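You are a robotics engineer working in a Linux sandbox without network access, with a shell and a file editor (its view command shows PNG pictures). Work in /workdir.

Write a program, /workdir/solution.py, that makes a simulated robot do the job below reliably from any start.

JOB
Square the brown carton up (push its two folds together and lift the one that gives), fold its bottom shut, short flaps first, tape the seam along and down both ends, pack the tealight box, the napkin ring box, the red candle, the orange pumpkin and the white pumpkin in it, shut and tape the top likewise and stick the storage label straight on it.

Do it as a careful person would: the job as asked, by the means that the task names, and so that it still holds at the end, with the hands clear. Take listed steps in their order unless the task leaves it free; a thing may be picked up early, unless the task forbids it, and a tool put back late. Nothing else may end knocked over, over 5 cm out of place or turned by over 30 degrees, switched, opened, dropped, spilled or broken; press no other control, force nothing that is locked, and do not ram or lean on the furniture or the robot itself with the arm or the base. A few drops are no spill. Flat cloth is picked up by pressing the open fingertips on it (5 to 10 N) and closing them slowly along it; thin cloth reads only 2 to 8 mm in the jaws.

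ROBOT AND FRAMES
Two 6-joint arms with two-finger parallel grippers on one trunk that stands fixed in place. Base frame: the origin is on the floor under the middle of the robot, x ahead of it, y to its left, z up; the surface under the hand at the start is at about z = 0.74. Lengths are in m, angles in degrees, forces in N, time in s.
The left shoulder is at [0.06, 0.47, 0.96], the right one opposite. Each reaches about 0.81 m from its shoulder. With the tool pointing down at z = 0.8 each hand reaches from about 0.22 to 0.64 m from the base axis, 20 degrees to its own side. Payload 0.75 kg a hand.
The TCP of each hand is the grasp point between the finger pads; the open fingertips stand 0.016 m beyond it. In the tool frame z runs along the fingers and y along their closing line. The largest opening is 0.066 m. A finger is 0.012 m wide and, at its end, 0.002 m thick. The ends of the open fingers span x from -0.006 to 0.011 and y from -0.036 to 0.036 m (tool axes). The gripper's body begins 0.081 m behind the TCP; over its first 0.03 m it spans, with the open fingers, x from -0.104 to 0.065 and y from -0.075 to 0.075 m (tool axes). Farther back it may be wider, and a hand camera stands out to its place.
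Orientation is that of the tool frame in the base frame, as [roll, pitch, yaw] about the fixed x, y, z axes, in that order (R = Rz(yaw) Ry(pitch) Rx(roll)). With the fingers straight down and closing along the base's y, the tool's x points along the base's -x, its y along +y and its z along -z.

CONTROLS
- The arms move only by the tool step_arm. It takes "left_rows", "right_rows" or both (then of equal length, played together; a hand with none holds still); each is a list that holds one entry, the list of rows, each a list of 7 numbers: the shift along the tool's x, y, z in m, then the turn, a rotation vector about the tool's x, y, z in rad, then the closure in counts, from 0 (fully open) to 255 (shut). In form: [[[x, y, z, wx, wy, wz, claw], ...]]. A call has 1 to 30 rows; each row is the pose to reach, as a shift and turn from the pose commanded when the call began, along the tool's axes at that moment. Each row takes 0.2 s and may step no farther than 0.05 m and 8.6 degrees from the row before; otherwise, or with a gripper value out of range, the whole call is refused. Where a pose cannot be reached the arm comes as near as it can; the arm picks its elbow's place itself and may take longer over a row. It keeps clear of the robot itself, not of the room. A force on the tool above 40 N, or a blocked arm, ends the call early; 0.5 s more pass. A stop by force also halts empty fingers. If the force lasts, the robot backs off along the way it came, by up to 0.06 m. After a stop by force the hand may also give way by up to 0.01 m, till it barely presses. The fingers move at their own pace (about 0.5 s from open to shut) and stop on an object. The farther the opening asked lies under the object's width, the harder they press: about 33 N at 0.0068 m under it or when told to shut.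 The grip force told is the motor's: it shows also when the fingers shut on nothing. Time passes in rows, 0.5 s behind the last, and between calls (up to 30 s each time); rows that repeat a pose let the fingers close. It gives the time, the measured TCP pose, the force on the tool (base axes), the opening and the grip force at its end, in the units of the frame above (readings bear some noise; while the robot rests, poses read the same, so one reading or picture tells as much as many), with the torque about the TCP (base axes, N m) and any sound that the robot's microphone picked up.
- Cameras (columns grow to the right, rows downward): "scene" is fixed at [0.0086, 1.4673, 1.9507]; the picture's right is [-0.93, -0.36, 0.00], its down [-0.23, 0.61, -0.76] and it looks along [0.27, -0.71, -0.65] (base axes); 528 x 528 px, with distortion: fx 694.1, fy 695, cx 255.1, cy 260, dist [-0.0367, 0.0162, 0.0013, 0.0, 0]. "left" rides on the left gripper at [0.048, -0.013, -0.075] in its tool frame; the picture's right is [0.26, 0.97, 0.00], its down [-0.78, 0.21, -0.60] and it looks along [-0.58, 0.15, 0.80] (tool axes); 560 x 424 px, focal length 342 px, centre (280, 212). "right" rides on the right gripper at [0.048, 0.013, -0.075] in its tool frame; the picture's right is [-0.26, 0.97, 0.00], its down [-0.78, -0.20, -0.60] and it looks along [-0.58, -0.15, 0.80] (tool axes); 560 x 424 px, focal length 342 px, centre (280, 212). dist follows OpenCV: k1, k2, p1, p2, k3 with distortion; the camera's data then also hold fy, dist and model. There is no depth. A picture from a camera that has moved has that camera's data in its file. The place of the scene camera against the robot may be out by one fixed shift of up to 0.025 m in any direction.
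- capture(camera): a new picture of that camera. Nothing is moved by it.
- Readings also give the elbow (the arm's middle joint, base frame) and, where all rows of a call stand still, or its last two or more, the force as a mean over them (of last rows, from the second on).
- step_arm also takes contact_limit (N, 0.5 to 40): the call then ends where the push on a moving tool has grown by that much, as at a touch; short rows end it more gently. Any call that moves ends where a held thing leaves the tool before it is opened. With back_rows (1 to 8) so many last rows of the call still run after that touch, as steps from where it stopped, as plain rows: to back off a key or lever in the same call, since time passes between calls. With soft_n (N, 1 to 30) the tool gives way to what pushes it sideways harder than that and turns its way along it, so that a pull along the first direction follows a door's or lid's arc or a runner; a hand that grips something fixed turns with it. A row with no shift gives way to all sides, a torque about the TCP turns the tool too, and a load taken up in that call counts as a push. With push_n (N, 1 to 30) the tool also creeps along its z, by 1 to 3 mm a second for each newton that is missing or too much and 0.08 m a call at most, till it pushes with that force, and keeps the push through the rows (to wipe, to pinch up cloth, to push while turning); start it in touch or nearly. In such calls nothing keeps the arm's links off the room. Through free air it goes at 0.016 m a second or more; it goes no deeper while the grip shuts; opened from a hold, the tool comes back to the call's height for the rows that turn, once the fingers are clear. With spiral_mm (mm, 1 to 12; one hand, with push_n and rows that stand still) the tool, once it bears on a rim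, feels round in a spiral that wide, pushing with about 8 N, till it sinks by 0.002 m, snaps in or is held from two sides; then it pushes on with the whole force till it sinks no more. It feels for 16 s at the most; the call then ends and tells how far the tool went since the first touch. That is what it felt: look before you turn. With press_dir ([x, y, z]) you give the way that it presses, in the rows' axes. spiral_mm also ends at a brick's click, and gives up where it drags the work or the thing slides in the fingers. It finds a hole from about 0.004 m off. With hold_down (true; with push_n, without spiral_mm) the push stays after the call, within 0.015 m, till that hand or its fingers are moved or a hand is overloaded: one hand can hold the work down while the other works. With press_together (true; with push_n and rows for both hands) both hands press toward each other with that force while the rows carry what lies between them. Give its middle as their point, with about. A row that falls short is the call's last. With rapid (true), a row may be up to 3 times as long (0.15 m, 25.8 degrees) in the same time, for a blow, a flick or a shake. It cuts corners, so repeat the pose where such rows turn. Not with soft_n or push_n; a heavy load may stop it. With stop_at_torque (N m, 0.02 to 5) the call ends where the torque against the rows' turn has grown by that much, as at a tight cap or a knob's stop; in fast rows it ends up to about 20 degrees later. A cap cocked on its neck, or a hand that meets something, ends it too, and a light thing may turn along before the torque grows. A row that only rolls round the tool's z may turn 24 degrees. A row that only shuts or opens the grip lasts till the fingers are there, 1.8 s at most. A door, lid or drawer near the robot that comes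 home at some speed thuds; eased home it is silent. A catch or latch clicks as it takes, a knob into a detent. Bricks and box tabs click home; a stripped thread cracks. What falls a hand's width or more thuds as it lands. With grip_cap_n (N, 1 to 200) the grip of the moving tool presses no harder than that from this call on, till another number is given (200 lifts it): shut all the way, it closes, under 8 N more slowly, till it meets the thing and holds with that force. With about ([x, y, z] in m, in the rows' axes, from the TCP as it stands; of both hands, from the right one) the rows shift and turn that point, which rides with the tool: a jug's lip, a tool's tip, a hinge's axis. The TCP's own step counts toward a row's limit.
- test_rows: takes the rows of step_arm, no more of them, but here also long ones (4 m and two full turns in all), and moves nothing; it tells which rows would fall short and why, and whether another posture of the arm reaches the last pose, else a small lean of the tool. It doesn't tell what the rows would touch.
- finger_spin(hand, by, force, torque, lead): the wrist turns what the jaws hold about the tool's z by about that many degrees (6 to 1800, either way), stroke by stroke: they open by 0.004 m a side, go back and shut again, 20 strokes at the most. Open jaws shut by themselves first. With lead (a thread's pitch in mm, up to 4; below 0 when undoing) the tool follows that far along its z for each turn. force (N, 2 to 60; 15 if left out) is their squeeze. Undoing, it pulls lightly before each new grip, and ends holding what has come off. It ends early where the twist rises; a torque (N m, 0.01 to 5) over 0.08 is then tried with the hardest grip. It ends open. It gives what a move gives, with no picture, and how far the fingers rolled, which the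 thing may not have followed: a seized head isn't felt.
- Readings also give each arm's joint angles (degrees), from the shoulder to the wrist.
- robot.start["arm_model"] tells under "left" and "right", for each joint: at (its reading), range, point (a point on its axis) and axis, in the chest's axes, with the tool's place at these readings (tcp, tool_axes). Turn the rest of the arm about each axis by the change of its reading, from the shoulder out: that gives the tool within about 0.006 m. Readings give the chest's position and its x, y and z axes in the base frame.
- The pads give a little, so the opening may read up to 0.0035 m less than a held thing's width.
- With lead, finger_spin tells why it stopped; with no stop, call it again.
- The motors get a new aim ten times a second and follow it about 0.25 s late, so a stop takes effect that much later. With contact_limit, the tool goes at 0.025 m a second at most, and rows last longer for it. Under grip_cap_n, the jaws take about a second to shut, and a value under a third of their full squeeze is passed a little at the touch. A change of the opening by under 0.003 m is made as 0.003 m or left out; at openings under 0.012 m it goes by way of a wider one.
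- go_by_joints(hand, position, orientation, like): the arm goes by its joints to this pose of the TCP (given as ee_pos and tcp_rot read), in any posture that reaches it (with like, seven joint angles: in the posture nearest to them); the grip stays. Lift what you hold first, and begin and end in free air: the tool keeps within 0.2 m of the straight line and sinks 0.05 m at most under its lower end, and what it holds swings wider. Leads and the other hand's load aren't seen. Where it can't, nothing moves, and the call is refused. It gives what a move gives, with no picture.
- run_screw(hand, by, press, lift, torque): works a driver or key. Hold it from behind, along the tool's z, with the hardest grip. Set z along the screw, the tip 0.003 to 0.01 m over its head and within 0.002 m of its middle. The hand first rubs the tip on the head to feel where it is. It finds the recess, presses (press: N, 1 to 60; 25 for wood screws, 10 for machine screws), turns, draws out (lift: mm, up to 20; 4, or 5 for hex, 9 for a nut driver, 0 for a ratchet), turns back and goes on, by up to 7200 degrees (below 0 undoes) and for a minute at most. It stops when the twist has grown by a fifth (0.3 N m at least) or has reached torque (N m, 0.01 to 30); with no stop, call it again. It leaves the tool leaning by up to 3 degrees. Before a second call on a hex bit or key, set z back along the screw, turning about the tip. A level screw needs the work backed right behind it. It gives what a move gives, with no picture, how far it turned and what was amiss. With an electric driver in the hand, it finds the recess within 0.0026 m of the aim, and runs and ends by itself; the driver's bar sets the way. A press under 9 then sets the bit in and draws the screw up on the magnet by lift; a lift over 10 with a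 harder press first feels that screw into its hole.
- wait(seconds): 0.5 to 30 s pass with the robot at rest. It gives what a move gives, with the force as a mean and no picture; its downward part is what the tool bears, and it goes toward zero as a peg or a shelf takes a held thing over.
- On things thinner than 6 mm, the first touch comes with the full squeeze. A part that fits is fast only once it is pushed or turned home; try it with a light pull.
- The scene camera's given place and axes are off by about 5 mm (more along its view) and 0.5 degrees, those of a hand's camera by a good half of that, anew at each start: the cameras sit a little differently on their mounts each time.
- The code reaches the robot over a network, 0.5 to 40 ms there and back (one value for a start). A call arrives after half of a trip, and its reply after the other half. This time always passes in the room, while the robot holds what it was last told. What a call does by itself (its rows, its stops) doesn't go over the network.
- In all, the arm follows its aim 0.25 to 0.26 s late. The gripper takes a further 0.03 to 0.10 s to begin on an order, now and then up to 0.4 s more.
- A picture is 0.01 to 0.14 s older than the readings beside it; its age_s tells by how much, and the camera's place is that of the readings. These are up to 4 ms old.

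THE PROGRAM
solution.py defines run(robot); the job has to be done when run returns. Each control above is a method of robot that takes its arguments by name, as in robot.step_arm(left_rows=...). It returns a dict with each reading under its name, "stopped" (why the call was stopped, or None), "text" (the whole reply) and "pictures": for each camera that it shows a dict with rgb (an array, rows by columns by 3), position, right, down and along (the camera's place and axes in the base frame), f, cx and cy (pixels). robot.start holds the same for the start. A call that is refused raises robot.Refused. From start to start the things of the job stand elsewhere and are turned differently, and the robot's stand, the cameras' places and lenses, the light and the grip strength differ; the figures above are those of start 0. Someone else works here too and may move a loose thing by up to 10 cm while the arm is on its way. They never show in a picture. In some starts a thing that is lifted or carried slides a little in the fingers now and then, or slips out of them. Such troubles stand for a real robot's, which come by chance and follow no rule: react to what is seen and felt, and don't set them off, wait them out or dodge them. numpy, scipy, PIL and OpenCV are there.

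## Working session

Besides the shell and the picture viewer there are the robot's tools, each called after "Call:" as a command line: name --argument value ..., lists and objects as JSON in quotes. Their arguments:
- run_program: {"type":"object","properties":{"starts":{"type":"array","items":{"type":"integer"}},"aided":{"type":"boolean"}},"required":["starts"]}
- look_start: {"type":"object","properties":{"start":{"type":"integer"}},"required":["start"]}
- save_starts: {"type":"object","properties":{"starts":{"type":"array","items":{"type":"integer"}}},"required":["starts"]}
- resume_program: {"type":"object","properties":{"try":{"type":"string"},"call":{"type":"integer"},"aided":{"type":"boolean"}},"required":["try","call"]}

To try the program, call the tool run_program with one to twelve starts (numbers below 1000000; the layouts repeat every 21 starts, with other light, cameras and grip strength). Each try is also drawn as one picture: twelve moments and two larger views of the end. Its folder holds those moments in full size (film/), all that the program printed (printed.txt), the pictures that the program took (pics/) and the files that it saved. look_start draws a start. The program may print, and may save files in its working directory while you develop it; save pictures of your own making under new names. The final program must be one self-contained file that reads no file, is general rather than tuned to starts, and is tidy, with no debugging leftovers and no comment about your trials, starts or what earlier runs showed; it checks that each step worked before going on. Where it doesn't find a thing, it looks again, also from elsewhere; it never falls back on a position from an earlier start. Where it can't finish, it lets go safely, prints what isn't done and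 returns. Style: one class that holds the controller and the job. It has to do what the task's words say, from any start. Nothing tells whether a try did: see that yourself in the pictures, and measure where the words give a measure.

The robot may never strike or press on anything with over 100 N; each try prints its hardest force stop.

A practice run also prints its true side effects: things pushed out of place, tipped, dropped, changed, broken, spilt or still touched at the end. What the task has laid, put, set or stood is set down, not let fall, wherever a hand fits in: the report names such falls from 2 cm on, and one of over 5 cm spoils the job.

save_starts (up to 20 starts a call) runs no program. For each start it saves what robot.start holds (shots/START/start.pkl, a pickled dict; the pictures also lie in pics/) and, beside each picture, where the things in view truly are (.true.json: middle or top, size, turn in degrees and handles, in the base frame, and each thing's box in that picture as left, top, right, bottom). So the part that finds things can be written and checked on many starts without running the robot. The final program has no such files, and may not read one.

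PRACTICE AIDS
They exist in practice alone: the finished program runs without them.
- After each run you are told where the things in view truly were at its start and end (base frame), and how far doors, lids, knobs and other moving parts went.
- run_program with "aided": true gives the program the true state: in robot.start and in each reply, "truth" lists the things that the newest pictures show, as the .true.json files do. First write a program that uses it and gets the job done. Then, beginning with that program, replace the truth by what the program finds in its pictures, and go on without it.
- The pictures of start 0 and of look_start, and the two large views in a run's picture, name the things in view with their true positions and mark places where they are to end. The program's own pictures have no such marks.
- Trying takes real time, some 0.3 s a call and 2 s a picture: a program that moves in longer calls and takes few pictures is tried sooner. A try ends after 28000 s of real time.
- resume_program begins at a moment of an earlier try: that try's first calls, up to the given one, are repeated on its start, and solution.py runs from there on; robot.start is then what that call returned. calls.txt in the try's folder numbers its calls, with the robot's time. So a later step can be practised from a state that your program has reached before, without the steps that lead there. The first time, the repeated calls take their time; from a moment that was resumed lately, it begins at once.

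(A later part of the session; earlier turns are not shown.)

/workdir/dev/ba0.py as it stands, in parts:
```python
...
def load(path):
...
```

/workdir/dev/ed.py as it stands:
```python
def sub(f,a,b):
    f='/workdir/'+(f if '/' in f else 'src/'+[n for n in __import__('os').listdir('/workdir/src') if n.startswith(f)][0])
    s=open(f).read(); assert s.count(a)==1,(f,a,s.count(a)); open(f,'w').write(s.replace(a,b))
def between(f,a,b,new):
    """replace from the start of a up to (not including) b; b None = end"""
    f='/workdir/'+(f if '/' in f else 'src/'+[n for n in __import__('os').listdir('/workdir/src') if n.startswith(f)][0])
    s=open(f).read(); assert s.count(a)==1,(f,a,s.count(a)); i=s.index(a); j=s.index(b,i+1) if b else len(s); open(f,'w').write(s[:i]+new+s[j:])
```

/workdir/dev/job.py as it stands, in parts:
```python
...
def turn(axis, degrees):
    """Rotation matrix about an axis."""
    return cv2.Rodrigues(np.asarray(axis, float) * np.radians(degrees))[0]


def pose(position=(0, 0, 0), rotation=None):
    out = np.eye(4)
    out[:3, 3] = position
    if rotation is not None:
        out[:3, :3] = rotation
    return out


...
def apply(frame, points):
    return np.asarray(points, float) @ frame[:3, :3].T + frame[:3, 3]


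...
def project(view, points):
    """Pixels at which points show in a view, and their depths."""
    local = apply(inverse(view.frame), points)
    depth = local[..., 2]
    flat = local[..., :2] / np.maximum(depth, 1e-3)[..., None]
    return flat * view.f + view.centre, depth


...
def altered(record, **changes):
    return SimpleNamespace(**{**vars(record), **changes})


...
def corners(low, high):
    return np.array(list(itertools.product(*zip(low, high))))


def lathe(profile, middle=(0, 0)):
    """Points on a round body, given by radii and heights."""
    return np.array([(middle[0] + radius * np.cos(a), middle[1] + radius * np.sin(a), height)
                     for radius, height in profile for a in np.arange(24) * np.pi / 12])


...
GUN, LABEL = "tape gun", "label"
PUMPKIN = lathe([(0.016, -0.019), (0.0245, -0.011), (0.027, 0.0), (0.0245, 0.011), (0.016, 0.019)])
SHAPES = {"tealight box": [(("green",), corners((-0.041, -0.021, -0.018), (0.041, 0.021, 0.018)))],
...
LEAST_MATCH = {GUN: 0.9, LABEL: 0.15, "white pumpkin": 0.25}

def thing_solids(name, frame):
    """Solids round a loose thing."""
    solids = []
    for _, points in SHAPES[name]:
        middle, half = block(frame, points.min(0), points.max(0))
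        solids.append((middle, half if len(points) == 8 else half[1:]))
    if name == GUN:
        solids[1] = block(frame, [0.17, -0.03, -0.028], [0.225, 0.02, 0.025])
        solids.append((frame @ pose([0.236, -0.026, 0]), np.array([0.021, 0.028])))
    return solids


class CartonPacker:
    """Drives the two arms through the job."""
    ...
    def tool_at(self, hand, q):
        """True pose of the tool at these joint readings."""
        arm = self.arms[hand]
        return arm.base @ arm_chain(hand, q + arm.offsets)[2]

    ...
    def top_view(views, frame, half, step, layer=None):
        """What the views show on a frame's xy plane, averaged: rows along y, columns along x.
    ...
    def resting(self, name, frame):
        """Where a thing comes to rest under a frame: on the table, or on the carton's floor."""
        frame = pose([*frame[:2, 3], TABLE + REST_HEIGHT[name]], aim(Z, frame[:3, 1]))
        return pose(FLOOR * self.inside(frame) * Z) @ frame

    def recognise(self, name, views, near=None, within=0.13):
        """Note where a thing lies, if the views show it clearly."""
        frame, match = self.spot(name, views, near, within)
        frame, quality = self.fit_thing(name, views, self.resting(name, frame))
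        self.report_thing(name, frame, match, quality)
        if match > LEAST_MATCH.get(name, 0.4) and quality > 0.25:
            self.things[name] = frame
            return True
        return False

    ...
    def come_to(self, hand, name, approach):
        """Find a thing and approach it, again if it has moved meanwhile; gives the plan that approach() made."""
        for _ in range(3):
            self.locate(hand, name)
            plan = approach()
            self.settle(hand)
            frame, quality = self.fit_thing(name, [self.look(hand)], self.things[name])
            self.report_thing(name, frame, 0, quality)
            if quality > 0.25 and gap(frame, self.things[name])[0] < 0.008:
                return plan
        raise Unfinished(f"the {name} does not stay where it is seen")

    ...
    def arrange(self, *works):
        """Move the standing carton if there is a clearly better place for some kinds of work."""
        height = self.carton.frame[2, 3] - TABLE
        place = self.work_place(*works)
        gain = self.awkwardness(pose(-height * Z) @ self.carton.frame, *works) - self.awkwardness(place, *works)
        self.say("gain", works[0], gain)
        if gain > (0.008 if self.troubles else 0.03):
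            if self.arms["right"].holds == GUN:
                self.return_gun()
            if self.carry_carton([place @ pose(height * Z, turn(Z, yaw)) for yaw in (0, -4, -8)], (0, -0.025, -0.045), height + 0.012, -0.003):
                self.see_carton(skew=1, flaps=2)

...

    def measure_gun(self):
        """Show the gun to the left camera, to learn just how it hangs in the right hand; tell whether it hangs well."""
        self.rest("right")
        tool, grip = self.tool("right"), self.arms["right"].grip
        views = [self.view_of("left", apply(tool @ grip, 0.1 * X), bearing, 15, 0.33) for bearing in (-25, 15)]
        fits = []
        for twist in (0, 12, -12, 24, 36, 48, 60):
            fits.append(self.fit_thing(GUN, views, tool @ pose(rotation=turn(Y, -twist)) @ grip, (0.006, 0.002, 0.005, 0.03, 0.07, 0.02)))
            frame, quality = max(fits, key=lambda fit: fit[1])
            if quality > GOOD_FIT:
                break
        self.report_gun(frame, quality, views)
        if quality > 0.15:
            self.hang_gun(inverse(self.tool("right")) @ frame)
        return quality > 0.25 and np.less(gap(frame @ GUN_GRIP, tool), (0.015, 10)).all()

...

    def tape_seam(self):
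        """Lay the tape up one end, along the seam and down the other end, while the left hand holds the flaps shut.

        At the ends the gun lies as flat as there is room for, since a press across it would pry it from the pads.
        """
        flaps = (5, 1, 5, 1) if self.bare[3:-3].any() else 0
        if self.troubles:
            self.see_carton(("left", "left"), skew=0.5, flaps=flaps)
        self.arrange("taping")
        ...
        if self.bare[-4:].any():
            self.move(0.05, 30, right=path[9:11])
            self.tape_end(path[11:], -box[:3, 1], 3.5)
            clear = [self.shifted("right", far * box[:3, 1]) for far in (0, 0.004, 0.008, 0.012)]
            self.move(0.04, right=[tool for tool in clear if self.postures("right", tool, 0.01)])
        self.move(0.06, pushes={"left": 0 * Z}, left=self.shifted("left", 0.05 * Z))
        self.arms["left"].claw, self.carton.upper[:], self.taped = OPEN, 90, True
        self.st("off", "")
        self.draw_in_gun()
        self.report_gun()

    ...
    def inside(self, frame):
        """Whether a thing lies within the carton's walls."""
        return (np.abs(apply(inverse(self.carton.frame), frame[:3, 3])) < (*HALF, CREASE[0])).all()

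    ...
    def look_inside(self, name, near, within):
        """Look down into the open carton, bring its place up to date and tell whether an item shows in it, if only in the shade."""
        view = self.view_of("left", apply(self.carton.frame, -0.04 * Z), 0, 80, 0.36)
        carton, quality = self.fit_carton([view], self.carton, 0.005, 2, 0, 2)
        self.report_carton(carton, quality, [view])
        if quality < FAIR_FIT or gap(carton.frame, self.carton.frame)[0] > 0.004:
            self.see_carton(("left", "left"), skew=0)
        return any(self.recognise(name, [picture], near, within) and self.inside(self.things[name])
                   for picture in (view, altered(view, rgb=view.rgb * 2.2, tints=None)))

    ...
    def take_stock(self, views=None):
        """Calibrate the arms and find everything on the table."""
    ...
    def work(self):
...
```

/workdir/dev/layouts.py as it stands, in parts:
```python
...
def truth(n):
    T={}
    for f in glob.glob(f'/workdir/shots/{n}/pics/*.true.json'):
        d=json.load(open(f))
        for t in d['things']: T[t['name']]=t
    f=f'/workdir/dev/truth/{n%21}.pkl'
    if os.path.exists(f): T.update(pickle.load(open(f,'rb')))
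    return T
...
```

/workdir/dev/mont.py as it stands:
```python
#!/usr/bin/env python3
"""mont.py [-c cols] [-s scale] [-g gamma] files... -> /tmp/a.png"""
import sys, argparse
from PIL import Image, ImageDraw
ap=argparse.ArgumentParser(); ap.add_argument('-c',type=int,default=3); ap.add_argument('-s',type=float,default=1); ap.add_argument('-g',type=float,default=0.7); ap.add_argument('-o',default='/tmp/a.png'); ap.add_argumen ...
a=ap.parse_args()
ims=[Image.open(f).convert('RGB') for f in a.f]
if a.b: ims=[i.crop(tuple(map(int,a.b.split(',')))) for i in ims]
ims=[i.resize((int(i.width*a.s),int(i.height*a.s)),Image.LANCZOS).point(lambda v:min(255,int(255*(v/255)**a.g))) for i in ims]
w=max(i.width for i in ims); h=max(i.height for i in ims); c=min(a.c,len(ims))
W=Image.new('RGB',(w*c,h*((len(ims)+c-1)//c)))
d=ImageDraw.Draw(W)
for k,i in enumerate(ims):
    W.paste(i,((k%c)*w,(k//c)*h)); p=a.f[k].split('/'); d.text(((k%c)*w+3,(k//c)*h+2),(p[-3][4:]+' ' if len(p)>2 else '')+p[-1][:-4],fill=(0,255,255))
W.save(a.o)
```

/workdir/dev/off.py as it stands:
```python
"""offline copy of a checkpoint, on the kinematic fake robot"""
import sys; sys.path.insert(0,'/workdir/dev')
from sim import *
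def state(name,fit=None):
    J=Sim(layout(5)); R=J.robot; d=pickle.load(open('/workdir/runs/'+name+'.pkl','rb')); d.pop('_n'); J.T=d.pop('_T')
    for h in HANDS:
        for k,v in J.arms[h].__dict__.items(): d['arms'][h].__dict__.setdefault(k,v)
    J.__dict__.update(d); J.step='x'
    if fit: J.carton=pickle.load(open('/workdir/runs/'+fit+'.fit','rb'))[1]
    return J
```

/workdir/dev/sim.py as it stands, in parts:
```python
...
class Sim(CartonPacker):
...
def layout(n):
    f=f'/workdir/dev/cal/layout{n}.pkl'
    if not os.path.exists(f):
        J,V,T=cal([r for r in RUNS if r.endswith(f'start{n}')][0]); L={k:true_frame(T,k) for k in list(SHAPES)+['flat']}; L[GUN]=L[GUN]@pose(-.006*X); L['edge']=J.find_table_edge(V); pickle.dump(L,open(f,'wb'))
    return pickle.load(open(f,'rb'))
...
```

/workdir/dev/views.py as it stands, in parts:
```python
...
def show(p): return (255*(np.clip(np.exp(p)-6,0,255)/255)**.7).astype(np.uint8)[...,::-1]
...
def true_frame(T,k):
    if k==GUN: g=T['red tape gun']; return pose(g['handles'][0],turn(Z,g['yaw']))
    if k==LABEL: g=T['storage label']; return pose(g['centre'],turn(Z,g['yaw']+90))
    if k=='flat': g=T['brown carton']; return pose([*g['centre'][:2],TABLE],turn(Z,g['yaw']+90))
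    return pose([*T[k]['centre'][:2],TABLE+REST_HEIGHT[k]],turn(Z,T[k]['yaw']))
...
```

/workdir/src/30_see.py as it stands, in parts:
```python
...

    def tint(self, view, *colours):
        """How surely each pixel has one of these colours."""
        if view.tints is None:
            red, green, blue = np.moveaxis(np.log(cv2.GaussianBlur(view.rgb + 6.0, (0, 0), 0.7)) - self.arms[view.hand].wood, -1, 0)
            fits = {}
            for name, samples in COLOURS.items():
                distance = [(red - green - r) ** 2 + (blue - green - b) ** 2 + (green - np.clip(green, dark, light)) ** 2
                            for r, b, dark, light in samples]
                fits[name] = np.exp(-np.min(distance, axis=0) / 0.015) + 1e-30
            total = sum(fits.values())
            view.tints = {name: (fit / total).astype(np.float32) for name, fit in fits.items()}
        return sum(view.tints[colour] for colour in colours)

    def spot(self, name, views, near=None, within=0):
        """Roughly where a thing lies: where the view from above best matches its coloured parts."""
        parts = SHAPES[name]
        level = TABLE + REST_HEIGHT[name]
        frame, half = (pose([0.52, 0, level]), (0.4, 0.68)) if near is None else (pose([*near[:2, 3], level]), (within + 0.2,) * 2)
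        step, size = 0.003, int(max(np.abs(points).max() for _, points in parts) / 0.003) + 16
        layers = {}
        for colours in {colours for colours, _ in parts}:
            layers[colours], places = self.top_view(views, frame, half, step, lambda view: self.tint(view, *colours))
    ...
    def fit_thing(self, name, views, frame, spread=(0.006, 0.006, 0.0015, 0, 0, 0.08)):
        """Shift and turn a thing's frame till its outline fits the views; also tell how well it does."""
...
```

View /tmp/a.png

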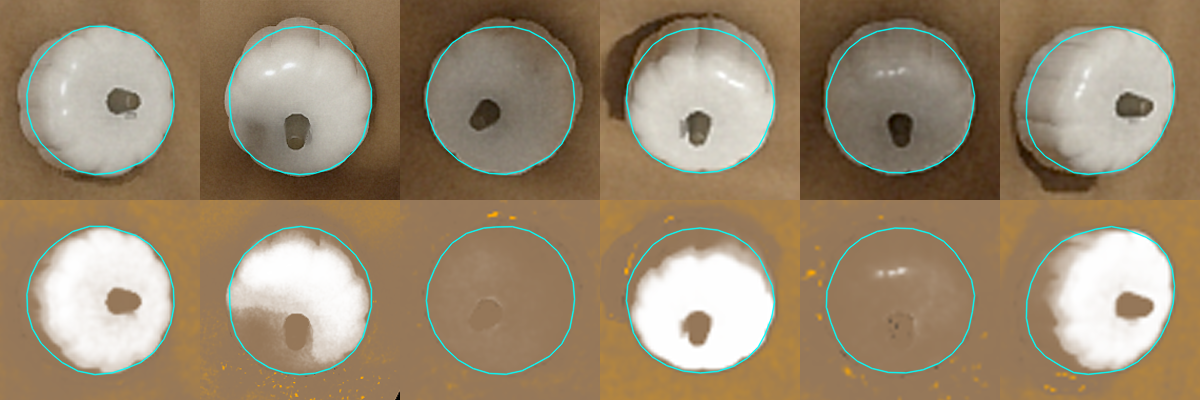

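```bash
cd /workdir/dev; cat > x_w.py <<'E'
from off import *
J=state('087_start3/trouble4')
for n in (559,562,589,592,595,608):
    v=pickle.load(open(glob.glob(f'/workdir/runs/087_start3/v/{n:04d}_left.pkl')[0],'rb')); v.tints=None
    L=np.log(cv2.GaussianBlur(v.rgb + 6.0, (0, 0), 0.7)) - J.arms['left'].wood
    C=np.stack([L[...,0]-L[...,1],L[...,2]-L[...,1],L[...,1]],-1)
    m=np.zeros(v.clear.shape,np.uint8); cv2.fillConvexPoly(m,cv2.convexHull(project(v,apply(J.things['white pumpkin'],PUMPKIN))[0].round().astype(np.int32)),1)
    rim=(cv2.dilate(m,np.ones((41,41)))-cv2.dilate(m,np.ones((21,21))))>0
    P=C[m>0]; o=np.argsort(P[:,1]); 
    print(n,[P[o[int(len(o)*a):int(len(o)*(a+.1))]].mean(0).round(2) for a in (.1,.3,.5,.8)],'rim',np.median(C[rim&v.clear],0).round(2))
print(J.T['white pumpkin'],J.T['orange pumpkin'])
E
python x_w.py; ls ../runs | grep -E '^(08[5-9]|09)' | tr '\n' ' '; du -sh ../runs; df -h /workdir | tail -1
```

```text
559 [array([-0.17,  0.27,  0.41]), array([-0.22,  0.32,  0.67]), array([-0.23,  0.32,  0.73]), array([-0.23,  0.33,  0.74])] rim [ 0.05 -0.06 -0.01]
562 [array([-0.14,  0.24,  0.15]), array([-0.19,  0.29,  0.43]), array([-0.22,  0.31,  0.62]), array([-0.23,  0.33,  0.78])] rim [ 0.08 -0.11 -0.2 ]
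589 [array([-0.06,  0.14, -0.08]), array([-0.13,  0.21,  0.07]), array([-0.15,  0.24,  0.12]), array([-0.16,  0.26,  0.15])] rim [ 0.12 -0.13 -0.38]
592 [array([-0.13,  0.22,  0.29]), array([-0.2 ,  0.3 ,  0.69]), array([-0.23,  0.32,  0.85]), array([-0.23,  0.33,  0.88])] rim [ 0.04 -0.05  0.16]
595 [array([-0.09,  0.18, -0.1 ]), array([-0.12,  0.21, -0.04]), array([-0.13,  0.23,  0.01]), array([-0.17,  0.27,  0.17])] rim [ 0.15 -0.17 -0.53]
608 [array([-0.14,  0.23,  0.25]), array([-0.19,  0.29,  0.57]), array([-0.22,  0.32,  0.76]), array([-0.23,  0.33,  0.79])] rim [ 0.05 -0.07  0.07]
{'name': 'white pumpkin', 'centre': [0.523, 0.253, 0.762], 'size': [0.054, 0.054, 0.045], 'yaw': 107.0, 'tilt': 0, 'foot_top_z': [0.74, 0.785]} {'name': 'orange pumpkin', 'centre': [0.377, 0.041, 0.77], 'size': [0.054, 0.054, 0.045], 'yaw': 24.0, 'tilt': 0, 'foot_top_z': [0.747, 0.792]}
085_start4 086_start0 086_start1 086_start16 086_start2 086_start4 086_start8 087_start1 087_start16 087_start2 087_start3 087_start4 087_start5 087_start6 087_start8 088_start3 089_start3 090_start1 090_start4 090_start5 090_start6 090_start7 090_start8 091_start0 091_start7 091_start8 3.2G	../runs
/dev/vda        252G  4.8G   77G   6% /
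```

```bash
cd /workdir/dev; python - <<'E'
from ed import *
between('30','    def tint(self, view, *colours):','    def spot(self','''    def tint(self, view, *colours):
        """How surely each pixel has one of these colours; white in the shade is told by the wood around it."""
        if view.tints is None:
            wood = self.arms[view.hand].wood
            picture, around = np.log(cv2.GaussianBlur(view.rgb + 6.0, (0, 0), 0.7)), np.log(cv2.medianBlur(view.rgb, 255) + 6.0)
            view.tints = colour_kinds(picture - wood)
            view.tints["white"] = np.maximum(view.tints["white"], colour_kinds(picture - around)["white"] * colour_kinds(around - wood)["wood"])
        return sum(view.tints[colour] for colour in colours)

''')
sub('10','''def thing_solids(name, frame):''','''def colour_kinds(picture):
    """How surely each pixel of a picture, in logs against the table, is of each kind of colour."""
    red, green, blue = np.moveaxis(picture, -1, 0)
    fits = {}
    for name, samples in COLOURS.items():
        distance = [(red - green - r) ** 2 + (blue - green - b) ** 2 + (green - np.clip(green, dark, light)) ** 2 for r, b, dark, light in samples]
        fits[name] = np.exp(-np.min(distance, axis=0) / 0.015) + 1e-30
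    total = sum(fits.values())
    return {name: (fit / total).astype(np.float32) for name, fit in fits.items()}


def thing_solids(name, frame):''')
E
cat ed.py; grep -n "def spot(self" -B3 ../src/30_see.py
cat > x_w.py <<'E'
from off import *
import re,job
cases=[]
for d in sorted(glob.glob('/workdir/runs/08[67]_start*')):
    ck=glob.glob(d+'/take_stock.pkl')
    for l in open(d+'/log.txt'):
        m=re.match(r'\[(\d+) .*see (white|orange) pumpkin m(\S+)',l)
        if m and int(m[1])>45:
            f=glob.glob(d+f'/v/{int(m[1]):04d}_left.pkl')
            if f: cases.append((d.split('/')[-1],int(m[1]),m[2]+' pumpkin',m[3]=='0.00',f[0]))
P0=PUMPKIN
PR={'old':P0,'a':lathe([(0.0235,-0.019),(0.027,-0.005),(0.026,0.005),(0.021,0.014),(0.014,0.019)]),'b':lathe([(0.026,-0.019),(0.027,-0.005),(0.026,0.005),(0.021,0.013),(0.014,0.017)]),'c':lathe([(0.021,-0.019),(0.026,-0.011),(0.027,-0.002),(0.0245,0.009),(0.016,0.017)])}
Js={}; R={k:[] for k in PR}
for run,n,name,close,f in sorted(set(cases)):
    if run not in Js: Js[run]=state(run+'/take_stock')
    J=Js[run]; v=pickle.load(open(f,'rb')); v.tints=None
    if name not in v.truth: continue
    F=true_frame(v.truth,name)
    if v.truth[name]['foot_top_z'][0]>.743: continue
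    m=CartonPacker.spot(J,name,[v],F,.05)[1]
    for k,p in PR.items():
        SHAPES[name][0]=(SHAPES[name][0][0],p)
        G,q=CartonPacker.fit_thing(J,name,[v],F); q2=CartonPacker.fit_thing(J,name,[v],pose([0.0,0.065,0])@F)[1]
        R[k].append((close,name[0]=='w',q,np.linalg.norm((G-F)[:2,3])*1e3,q2,m))
for k,r in R.items():
    r=np.array(r)
    for c in (0,1):
        for w in (0,1):
            s=r[(r[:,0]==c)&(r[:,1]==w)]; print(k,'close' if c else 'far','white' if w else 'orange',len(s),'q',s[:,2].min().round(2),s[:,2].mean().round(2),'err',s[:,3].mean().round(1),s[:,3].max().round(1),'away',s[:,4].max().round(2),'m',s[:,5].min().round(2))
E
time python x_w.py
```

```text
def sub(f,a,b):
    f='/workdir/'+(f if '/' in f else 'src/'+[n for n in __import__('os').listdir('/workdir/src') if n.startswith(f)][0])
    s=open(f).read(); assert s.count(a)==1,(f,a,s.count(a)); open(f,'w').write(s.replace(a,b))
def between(f,a,b,new):
    """replace from the start of a up to (not including) b; b None = end"""
    f='/workdir/'+(f if '/' in f else 'src/'+[n for n in __import__('os').listdir('/workdir/src') if n.startswith(f)][0])
    s=open(f).read(); assert s.count(a)==1,(f,a,s.count(a)); i=s.index(a); j=s.index(b,i+1) if b else len(s); open(f,'w').write(s[:i]+new+s[j:])
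37-            view.tints["white"] = np.maximum(view.tints["white"], colour_kinds(picture - around)["white"] * colour_kinds(around - wood)["wood"])
38-        return sum(view.tints[colour] for colour in colours)
39-
40:    def spot(self, name, views, near=None, within=0):
old far orange 5 q 0.66 0.72 err 3.9 6.1 away 0.05 m 0.8
old far white 24 q 0.29 0.48 err 3.2 5.9 away 0.07 m 0.3
old close orange 5 q 0.55 0.57 err 3.4 6.8 away 0.0 m 0.84
old close white 15 q 0.34 0.41 err 2.9 7.0 away 0.0 m 0.74
a far orange 5 q 0.71 0.75 err 3.1 8.8 away 0.07 m 0.8
a far white 24 q 0.28 0.49 err 3.5 6.9 away 0.07 m 0.3
a close orange 5 q 0.55 0.61 err 3.2 7.3 away 0.0 m 0.84
a close white 15 q 0.32 0.42 err 2.8 6.8 away 0.0 m 0.74
b far orange 5 q 0.71 0.73 err 3.9 10.1 away 0.06 m 0.8
b far white 24 q 0.34 0.55 err 4.0 9.2 away 0.07 m 0.3
b close orange 5 q 0.6 0.64 err 2.9 7.2 away 0.0 m 0.84
b close white 15 q 0.38 0.44 err 2.6 7.4 away 0.0 m 0.74
c far orange 5 q 0.68 0.73 err 3.1 7.3 away 0.05 m 0.8
c far white 24 q 0.29 0.51 err 2.7 5.9 away 0.07 m 0.3
c close orange 5 q 0.55 0.58 err 3.2 7.4 away 0.0 m 0.84
c close white 15 q 0.38 0.43 err 2.9 6.8 away 0.0 m 0.74
real	0m15.759s
user	0m15.705s
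sys	0m0.156s
```

```bash
cd /workdir/dev; python - <<'E'
from ed import *
sub('10','lathe([(0.016, -0.019), (0.0245, -0.011), (0.027, 0.0), (0.0245, 0.011), (0.016, 0.019)])','lathe([(0.021, -0.019), (0.026, -0.011), (0.027, -0.002), (0.0245, 0.009), (0.016, 0.018)])')
sub('35','if quality > 0.25 and gap(frame, self.things[name])[0] < 0.008:','if quality > 0.18 and gap(frame, self.things[name])[0] < 0.008:')
E
cat > x_w.py <<'E'
from off import *
J=state('087_start3/trouble4')
for n in (585,634):
    v=pickle.load(open(f'/workdir/runs/087_start3/v/{n:04d}_left.pkl','rb')); v.tints=None
    for pic in (v,altered(v,rgb=np.clip(v.rgb*2.2,0,255).astype(np.uint8),tints=None)):
        F,m=CartonPacker.spot(J,'white pumpkin',[pic],J.carton.frame,.14); print(n,round(m,2),round(CartonPacker.fit_thing(J,'white pumpkin',[pic],F)[1],2),end=' | ')
print()
for d in sorted(glob.glob('/workdir/runs/08[7]_start*'))+['/workdir/runs/091_start7','/workdir/runs/091_start0']:
    run=d.split('/')[-1]; J=state(run+'/take_stock'); V=load(run); T=truth(V); J.things={}
    for v in V: v.tints=None; v.frame=J.tool_at(v.hand,v.q)@J.arms[v.hand].mount if hasattr(v,'q') else v.frame
    out=[]
    for k in (GUN,LABEL,'white pumpkin'):
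        F,m=CartonPacker.spot(J,k,V); G,q=CartonPacker.fit_thing(J,k,V,F); J.things[k]=G; out.append('%s m%.2f q%.2f e%.0f'%(k[:5],m,q,1e3*np.linalg.norm((G-true_frame(T,k))[:2,3])))
    print(run,*out)
E
sed -n 1,30p ../src/20_calib.py; time python x_w.py
```

```text
    # ---------------------------------------------------------------- cameras and calibration

    def look(self, hand):
        """A picture from a hand's camera, with the camera's true pose."""
        shot = self.robot.capture(camera=hand)["pictures"][hand]
        arm = self.arms[hand]
        told = pose(shot["position"], aim(shot["along"], shot["down"])) @ inverse(camera_mount(hand))
        q = nearest_posture(hand, told, arm.read)[0]
        view = SimpleNamespace(hand=hand, q=q if np.abs(q - arm.read).max() < 0.03 else arm.read,
                               rgb=np.asarray(shot["rgb"], np.uint8), f=shot["f"], tints=None,
                               centre=np.array([shot["cx"], shot["cy"]]) - 0.5)
        view.frame = self.tool_at(hand, view.q) @ arm.mount
        view.clear = self.past_arms(view, self.tool_at(hand, view.q), arm.width, self.arm_solids(OTHER[hand])[:9])
        return view

    @staticmethod
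    def past_arms(view, tool, width, solids):
        """The part of a hand's picture that its own fingers and some solids leave free."""
        fingers = finger_points(width)
        bodies = [apply(tool, fingers[side * fingers[:, 1] >= 0]) for side in (-1, 1)]
        bodies += [apply(frame, block_points(-half, half, 0.05)) for frame, half in solids]
        covered = np.zeros(view.rgb.shape[:2], np.uint8)
        for pixels, depth in [project(view, points) for points in bodies]:
            if (depth > 0.012).any():
                cv2.fillConvexPoly(covered, cv2.convexHull(pixels[depth > 0.012].astype(np.int32)), 1)
        return cv2.dilate(covered, np.ones((19, 19))) == 0

    def spots(self, view):
        """Rays to the distinct spots of a view and their looks, both as pictured and as if seen from above."""
        sift = cv2.SIFT_create(700, contrastThreshold=0.01, enable_precise_upscale=True)
585 0.44 0.16 | 585 0.42 0.21 | 634 0.38 0.19 | 634 0.46 0.21 | 
087_start1 tape  m1.74 q0.67 e12 label m0.89 q0.74 e5 white m0.70 q0.55 e3
087_start16 tape  m1.49 q0.66 e12 label m0.74 q0.69 e7 white m0.84 q0.65 e4
087_start2 tape  m1.61 q0.65 e7 label m0.86 q0.63 e15 white m0.76 q0.55 e5
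087_start3 tape  m1.70 q0.67 e8 label m0.74 q0.66 e1 white m0.67 q0.54 e2
087_start4 tape  m1.71 q0.67 e7 label m0.89 q0.77 e0 white m0.80 q0.63 e2
087_start5 tape  m1.68 q0.65 e5 label m0.89 q0.73 e6 white m0.76 q0.65 e5
087_start6 tape  m1.71 q0.70 e8 label m0.92 q0.79 e2 white m0.74 q0.57 e2
087_start8 tape  m1.71 q0.65 e10 label m0.83 q0.73 e4 white m0.65 q0.47 e1
091_start7 tape  m1.68 q0.70 e10 label m0.89 q0.77 e4 white m0.70 q0.58 e3
091_start0 tape  m1.61 q0.66 e5 label m0.88 q0.65 e9 white m0.44 q0.43 e7
real	0m41.550s
user	0m51.736s
sys	0m0.787s
```

```bash
cd /workdir/dev; cat > x_w.py <<'E'
from off import *
J=state('087_start3/trouble4'); ims=[]
v=pickle.load(open(f'/workdir/runs/087_start3/v/0585_left.pkl','rb')); v.tints=None
F,m=CartonPacker.spot(J,'white pumpkin',[v],J.carton.frame,.14)
im=np.ascontiguousarray(v.rgb[...,::-1]); cv2.circle(im,tuple(project(v,F[:3,3])[0].astype(int)),20,(255,255,0))
cv2.imwrite('/tmp/a.png',np.hstack([im,np.dstack([J.tint(v,'white')*255]*3).astype(np.uint8)]))
E
python x_w.py
```

```text
(no output)
```

View /tmp/a.png

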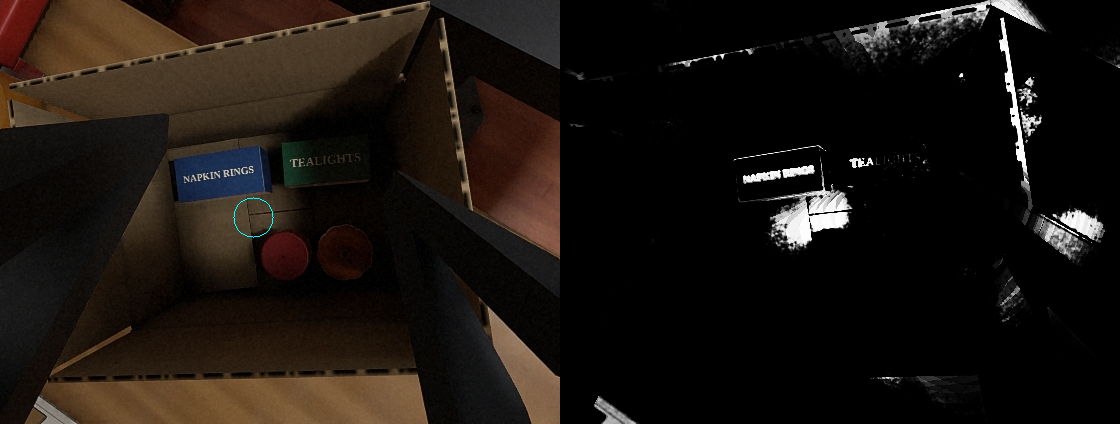

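```bash
cd /workdir/dev; python - <<'E'
from ed import *
sub('30','''            view.tints["white"] = np.maximum(view.tints["white"], colour_kinds(picture - around)["white"] * colour_kinds(around - wood)["wood"])''','''            shaded = colour_kinds(picture - around)["white"] * colour_kinds(picture - wood + 1)["white"]
            view.tints["white"] = np.maximum(view.tints["white"], shaded)''')
sub('60','rgb=view.rgb * 2.2','rgb=cv2.convertScaleAbs(view.rgb, alpha=2.2)')
E
cat > x_w.py <<'E'
from off import *
J=state('087_start3/trouble4')
def t(J,run,n,near,w):
    v=pickle.load(open(f'/workdir/runs/{run}/v/{n:04d}_left.pkl','rb')); v.tints=None
    for pic in (v,altered(v,rgb=cv2.convertScaleAbs(v.rgb,alpha=2.2),tints=None)):
        F,m=CartonPacker.spot(J,'white pumpkin',[pic],near,w); print(n,round(m,2),round(CartonPacker.fit_thing(J,'white pumpkin',[pic],J.resting('white pumpkin',F))[1],2),end=' | ')
    print()
for n in (585,634): t(J,'087_start3',n,J.carton.frame,.14)
for n in (562,589,592,595): t(J,'087_start3',n,J.things['white pumpkin'],.13)
import re
for r in ('086_start0','086_start1','086_start4'):
    n=[int(re.match(r'\[(\d+)',l)[1]) for l in open(f'/workdir/runs/{r}/log.txt') if 'see white' in l][-1]
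    J=state(r+'/pack_white'); t(J,r,n,J.carton.frame,.14)
E
python x_w.py; ls ../runs/087_start2/v | awk '$0>"0300"' | grep jpg | head -30 | tr '\n' ' '; grep -n "tape gun" ../runs/087_start2/log.txt | cut -c1-140 | tail -22
```

```text
585 0.22 0.11 | 585 0.45 0.15 | 
634 0.14 0.19 | 634 0.48 0.2 | 
562 0.78 0.37 | 562 0.89 0.59 | 
589 0.33 0.32 | 589 0.73 0.52 | 
592 0.79 0.53 | 592 0.69 0.65 | 
595 0.49 0.38 | 595 0.68 0.46 | 
584 0.86 0.61 | 584 0.56 0.61 | 
775 0.78 0.77 | 775 0.66 0.72 | 
499 0.86 0.78 | 499 0.59 0.72 | 
0307_scene_trouble.jpg 0317_right.jpg 0320_right.jpg 0323_right.jpg 0327_right.jpg 0330_right.jpg 0333_right.jpg 0336_right.jpg 0337_scene_trouble.jpg 0346_right.jpg 0349_right.jpg 0352_right.jpg 0356_right.jpg 0359_right.jpg 0362_right.jpg 0365_right.jpg 0366_scene_trouble.jpg 0375_right.jpg 0378_right.jpg 0381_right.jpg 0385_right.jpg 0388_right.jpg 0391_right.jpg 0394_right.jpg 0395_scene_trouble.jpg 5:[38 36s] see tape gun m1.61 q0.66 [5. 5. 2.] y0
99:[193 329s] see tape gun m1.57 q0.72 [4. 5. 4.] y1
101:[195 334s] see tape gun m0.00 q0.61 [4. 4. 3.] y0
102:[199 341s] grasp tape gun 0.0218 31.0
137:[317 544s] see tape gun m0.18 q0.02 [ -8. 357.   8.] y35
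138:[320 548s] see tape gun m0.12 q0.06 [ 42. 318.   8.] y10
139:[323 553s] see tape gun m0.14 q0.05 [ -4. 354.   8.] y29
140:[336 570s] see tape gun m0.78 q0.06 [-240.  336.    8.] y14
141:[336 570s] TROUBLE 2 seal the tape gun is not to be seen @ seal:2124 fetch_gun:1641 come_to:1160 locate:1155
143:[346 584s] see tape gun m0.14 q0.04 [ 39. 345.   8.] y22
144:[349 588s] see tape gun m0.10 q0.02 [-194.  233.    8.] y-43
145:[352 593s] see tape gun m0.15 q0.04 [  5. 354.   8.] y30
146:[365 610s] see tape gun m0.80 q0.09 [-227.  353.    8.] y4
147:[365 610s] TROUBLE 3 seal the tape gun is not to be seen @ seal:2124 fetch_gun:1641 come_to:1160 locate:1155
149:[375 625s] see tape gun m0.09 q0.04 [ 49. 350.   9.] y19
150:[378 628s] see tape gun m0.09 q0.04 [ 31. 400.   8.] y30
151:[381 633s] see tape gun m0.16 q0.03 [-71. 341.   9.] y-23
152:[394 650s] see tape gun m0.78 q0.08 [-212.  362.    8.] y5
153:[394 650s] TROUBLE 4 seal the tape gun is not to be seen @ seal:2124 fetch_gun:1641 come_to:1160 locate:1155
```

```bash
cd /workdir/dev; python - <<'E'
from ed import *
sub('35','''if match > LEAST_MATCH.get(name, 0.4) and quality > 0.25:''','''if match > LEAST_MATCH.get(name, 0.4) and quality > (0.35 if self.inside(frame) else 0.25):''')
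E
cd ../runs; python ../dev/mont.py -c 3 -s .75 087_start2/v/0307_scene_trouble.jpg 087_start2/v/0327_right.jpg 087_start2/v/0330_right.jpg; grep -n "TROUBLE 1" -B12 087_start2/log.txt | cut -c1-170; python - <<'E'
import pickle,sys
sys.path.insert(0,'/workdir/dev')
from h import *
print(pickle.load(open('/workdir/runs/087_start2/trouble2.pkl','rb'))['_T']['red tape gun'])
print(pickle.load(open('/workdir/runs/087_start2/take_stock.pkl','rb'))['_T']['red tape gun'])
E
```

```text
123-[249 434s] set [   2 -100   72] true [   1 -108   71] sw [1 0] w21.8 F4 q2 0.0 rip
124-[265 449s] rips [-100.  -98.  -83.  -64.  -41.  -22.]
125-[266 450s] plan left bear [0.06, 0.05, 45, 60] 16
126-[270 456s] hold lw=87.7 C(346 -135 881 y-58 t90) |l e1,-1,2 F0.5,-0.3,16 w29.6 |r e3,0,-2 F-3.4,-4.0,8 w21.8
127-[289 474s] rips [-10.  -3.  22.  37.  56.  74. 100.]
128-[295 486s] 2.0 [ -2 143  17] true [  0 139  19] sw [0 0] w21.8 F6 q2 -0.9 rip
129-[298 491s] off rw=87.7 C(347 -137 881 y-58 t90)
130-[299 495s] tuck 85.9907 45.8911 85.9907 20 10.92
131-[300] !! step_arm None ['heard: snap']
132-[301 505s]  [-255  -28  312] true [-254  -30  312] sw [-1  0] w21.8 F7 q2 -2.1 ripsnap
133-[301 505s] plan right lay [68, 0, 3] 25
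134-[304] !! step_arm stopped in row 11 (right hand): the held thing left the tool; the commanded pose is now the measured one ['heard: thud']
135:[306 528s] TROUBLE 1 seal a move fell short: stopped in row 11 (right hand): the held thing left the tool; the commanded pose is now the measured one @ seal:2125 retu
{'name': 'red tape gun', 'centre': [0.526, -0.566, 0.767], 'size': [0.307, 0.125, 0.058], 'yaw': 111.0, 'tilt': 176, 'foot_top_z': [0.728, 0.807], 'handles': [[0.544, -0.659, 0.761]]}
{'name': 'red tape gun', 'centre': [0.479, -0.456, 0.769], 'size': [0.307, 0.125, 0.058], 'yaw': 10.0, 'tilt': 0, 'foot_top_z': [0.74, 0.798], 'handles': [[0.39, -0.489, 0.769]]}
```

View /tmp/a.png

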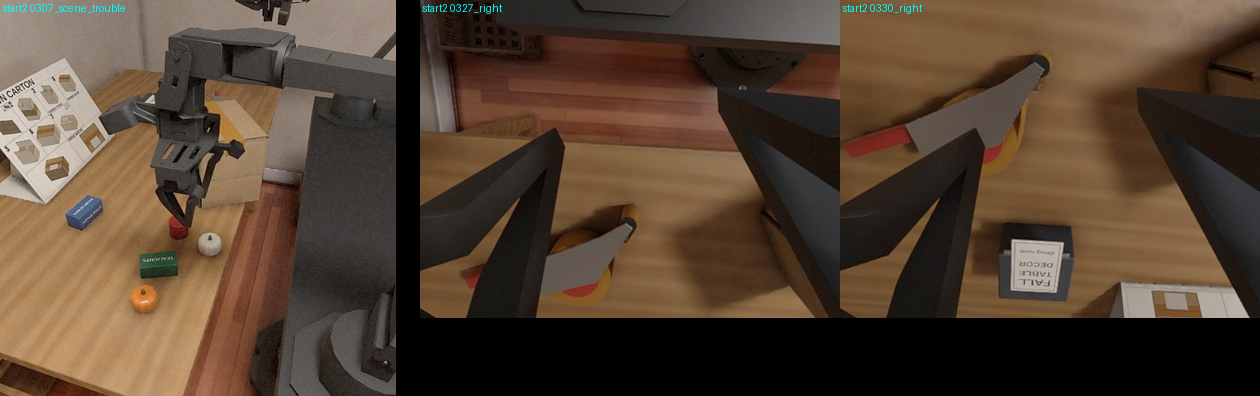

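```bash
cd /workdir/dev; cat sim_stubs.py; cat > x_path.py <<'E'
from sim import *
def tr(n):
    J=Sim(layout(n)); P=[]
    old=J.rows
    def rows(hand,track,pushes):
        a=J.arms[hand]
        if a.holds==GUN:
            fn=[f.name for f in traceback.extract_stack() if f.name in('fetch_gun','measure_gun','tape_seam','draw_in_gun','return_gun','begin')]
            for q in track: G=J.tool_at(hand,q)@a.grip; P.append(('/'.join(fn[-2:] if fn[-1]=='begin' else fn[-1:]),G,J.carton.frame))
        return old(hand,track,pushes)
    J.rows=rows; J.step='w'
    with contextlib.redirect_stdout(io.StringIO()): J.work()
    im=np.full((400,400,3),255,np.uint8); px=lambda p:(int(100-p[1]*400),int(380-p[0]*400))
    cv2.line(im,px([J.table_edge,1]),px([J.table_edge,-1]),(0,0,0)); cv2.circle(im,px(SHOULDER['right']),36,(0,0,0))
    for B in (P[0][2],P[-1][2]): cv2.polylines(im,[cv2.convexHull(np.array([px(p) for p in apply(B,FOOTPRINT)]))],True,(0,100,150))
    f,h=J.fixtures[-1]; cv2.polylines(im,[cv2.convexHull(np.array([px(p) for p in apply(f,corners(-h,h))]))],True,(0,0,0))
    L={}; col={}
    for (k,A,_),(k2,B,_) in zip(P,P[1:]):
        if k==k2:
            a,b=apply(A,GUN_MIDDLE),apply(B,GUN_MIDDLE); e=L.setdefault(k,[0,0,0]); d=np.linalg.norm(a-b); e[0]+=d/2; e[1]+=d/2*(a[0]<J.table_edge+.05); e[2]=max(e[2],a[2]-TABLE)
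            cv2.line(im,px(a),px(b),col.setdefault(k,[(0,160,0),(255,0,0),(200,200,0),(0,0,0),(255,0,255),(0,0,255),(0,160,0)][len(col)%7]),1)
    print(n,{k:np.round(v,2).tolist() for k,v in L.items()}); cv2.putText(im,str(n),(5,20),0,.6,(0,0,0))
    return im
from multiprocessing import Pool
ims=Pool(2).map(tr,[int(a) for a in sys.argv[1:]]); cv2.imwrite('/tmp/a.png',np.vstack([np.hstack(ims[k:k+3]) for k in range(0,len(ims),3)]))
E
time python x_path.py 0 2 5 8 13 20
```

```text
ALL='clear_way;square_up;stand_up;fold_short_flaps;fold_long_flaps;seal;lay_down;set_upright;rest("right");pack_all;fold_short_flaps;fold_long_flaps;seal;lay_label;smooth_label'
def feel(s,way,most,*hands): s.move(**{h:s.shifted(h,way*most*.4) for h in hands})
Sim.feel=feel; Sim.mark=lambda *a:0
Sim.report_thing=Sim.report_gun=lambda *a,**k:0
Sim.spot=lambda s,name,views,near=None,*a:(near,2)
Sim.fit_thing=lambda s,name,views,frame,*a:(frame,.6)
def grasp(s,hand,name,force): s.fake_width=np.mean(HELD_WIDTH.get(name,ITEM_WIDTH))+.001; CartonPacker.grasp(s,hand,name,force)
Sim.take_stock=lambda s:0
def complain(s,t): s.worst['T']=s.worst.get('T','')+'|'+str(t)[4:]; print('TROUBLE',t)
Sim.complain=complain
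Sim.look_inside=lambda s,n,near,w:w<.1
Sim.check_carton=lambda *a:0
Sim.check_tape=lambda s:setattr(s,"taped",False)
Sim.grasp=grasp
Sim.fake_width=.003
Sim.report_carton=lambda *a:0
Sim.fit_carton=lambda s,v,c,*a,**k:(c,.6)
def upright(s): s.carton=carton_at(s.work_place()@pose(.058*Z),lower=(90,)*4); s.rest('right')
def pack_all(s):
    for n in ITEMS: s.pack(n)
Sim.upright=upright; Sim.pack_all=pack_all
Sim.report_label=lambda *a:0
Sim.fit_thing=lambda s,name,views,frame,*a:(frame,.41)
def closed(s):
    s.upright(); s.carton.upper[:]=90
    for n in ITEMS: s.things.pop(n)
Sim.closed=closed
if os.environ.get('WP'):
    WP=[float(v) for v in os.environ['WP'].split(',')]
    Sim.work_place=lambda s,*a:pose([*WP[:2],TABLE],turn(Z,WP[2]))
Sim.look=lambda s,h:SimpleNamespace(rgb=1)
2 {'fetch_gun': [0.22, 0.0, 0.21], 'measure_gun': [0.72, 0.0, 0.6], 'tape_seam/begin': [0.37, 0.0, 0.42], 'tape_seam': [0.81, 0.22, 0.34], 'draw_in_gun': [1.11, 0.69, 0.48], 'return_gun/begin': [1.18, 0.04, 0.73], 'return_gun': [0.21, 0.0, 0.2]}
8 {'fetch_gun': [0.22, 0.0, 0.21], 'measure_gun': [0.68, 0.0, 0.64], 'tape_seam/begin': [0.36, 0.0, 0.42], 'tape_seam': [0.81, 0.17, 0.34], 'draw_in_gun': [1.31, 0.35, 0.44], 'return_gun/begin': [1.31, 0.04, 0.52], 'return_gun': [0.21, 0.0, 0.2]}
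20 {'fetch_gun': [0.22, 0.0, 0.21], 'measure_gun': [0.69, 0.0, 0.58], 'tape_seam/begin': [0.35, 0.0, 0.42], 'tape_seam': [0.81, 0.22, 0.34], 'draw_in_gun': [1.32, 0.46, 0.44], 'return_gun/begin': [1.15, 0.0, 0.6], 'return_gun': [0.21, 0.0, 0.2]}
0 {'fetch_gun': [0.22, 0.0, 0.21], 'measure_gun': [0.58, 0.0, 0.58], 'tape_seam/begin': [0.35, 0.0, 0.43], 'tape_seam': [0.81, 0.24, 0.34], 'draw_in_gun': [1.32, 0.48, 0.45], 'return_gun/begin': [0.92, 0.0, 0.62], 'return_gun': [0.21, 0.0, 0.2]}
5 {'fetch_gun': [0.22, 0.0, 0.21], 'measure_gun': [0.89, 0.0, 0.61], 'tape_seam/begin': [0.35, 0.0, 0.42], 'tape_seam': [0.81, 0.23, 0.34], 'draw_in_gun': [1.32, 0.48, 0.44], 'return_gun/begin': [0.73, 0.0, 0.45], 'return_gun': [0.21, 0.0, 0.2]}
13 {'fetch_gun': [0.19, 0.0, 0.21], 'measure_gun': [0.39, 0.0, 0.49], 'tape_seam/begin': [0.35, 0.0, 0.42], 'tape_seam': [0.81, 0.16, 0.34], 'draw_in_gun': [1.31, 0.36, 0.43], 'return_gun/begin': [0.79, 0.0, 0.44], 'return_gun': [0.18, 0.0, 0.2]}
real	1m49.035s
user	3m22.264s
sys	0m0.084s
```

View /tmp/a.png

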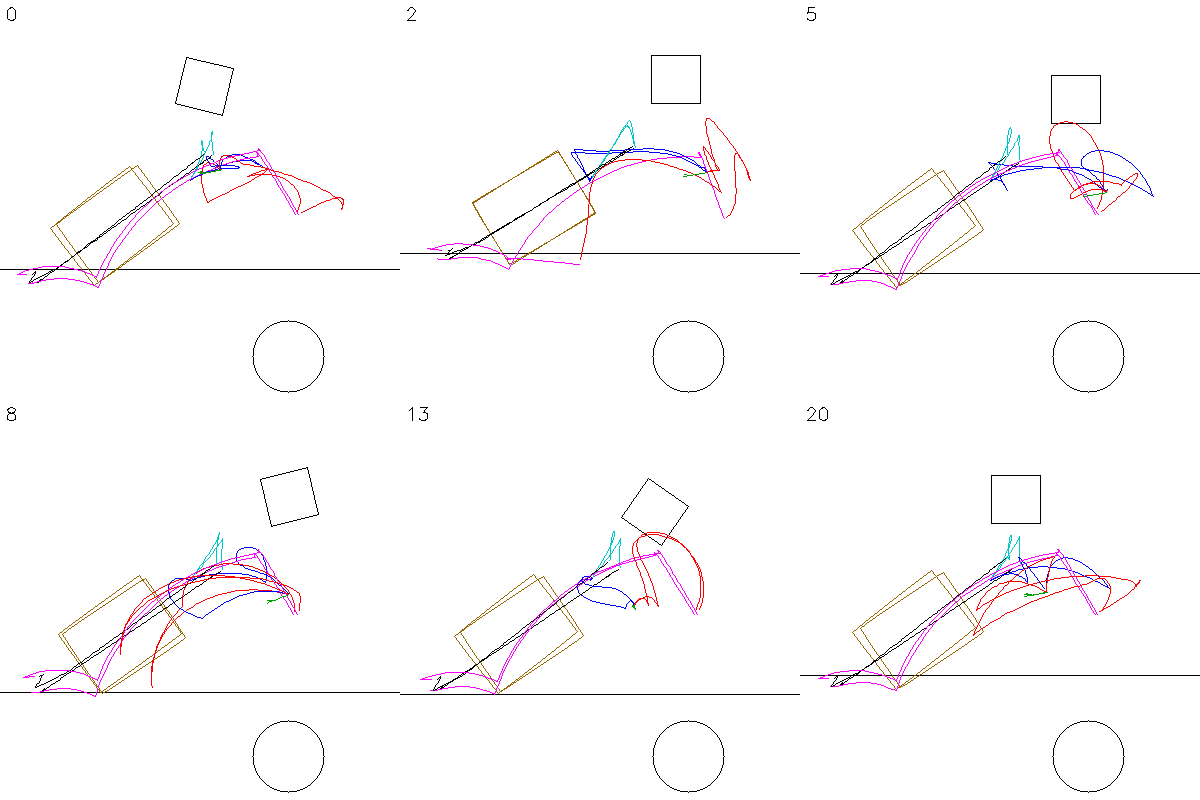

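```bash
cd /workdir/dev; cat > x_w.py <<'E'
from off import *
J=state('087_start2/trouble2')
V=[pickle.load(open(f'/workdir/runs/087_start2/v/{n:04d}_right.pkl','rb')) for n in (327,330,333)]
for v in V: v.tints=None
F=pose([.544,-.659,TABLE+.052],turn(Z,111))@pose([.1,0,0])
top=J.top_view(V,F,(.18,.1),.001)[0]; im=np.ascontiguousarray(show(top))
cl=sum(J.top_view(V,F,(.18,.1),.001,lambda v:J.tint(v,c))[0]*p for c,p in PAL.items()).astype(np.uint8)
im=cv2.resize(im,None,fx=2,fy=2)
for x in range(0,361,20): cv2.line(im,(2*x,0),(2*x,8),(255,255,0)); cv2.putText(im,str(x-80),(2*x-10,20),0,.33,(255,255,0))
for y in range(0,201,20): cv2.line(im,(0,2*y),(8,2*y),(255,255,0)); cv2.putText(im,str(100-y),(10,2*y+4),0,.33,(255,255,0))
for x in range(0,361,20):
    for y in range(0,201,20): cv2.circle(im,(2*x,2*y),1,(255,255,0))
cv2.imwrite('/tmp/a.png',np.hstack([im,np.vstack([cl,cl*0])]))
L=top[100,200]-J.arms['right'].wood; print(L[0]-L[1],L[2]-L[1],L[1])
E
python x_w.py
```

```text
-0.13478851 0.23095417 -0.46570635
```

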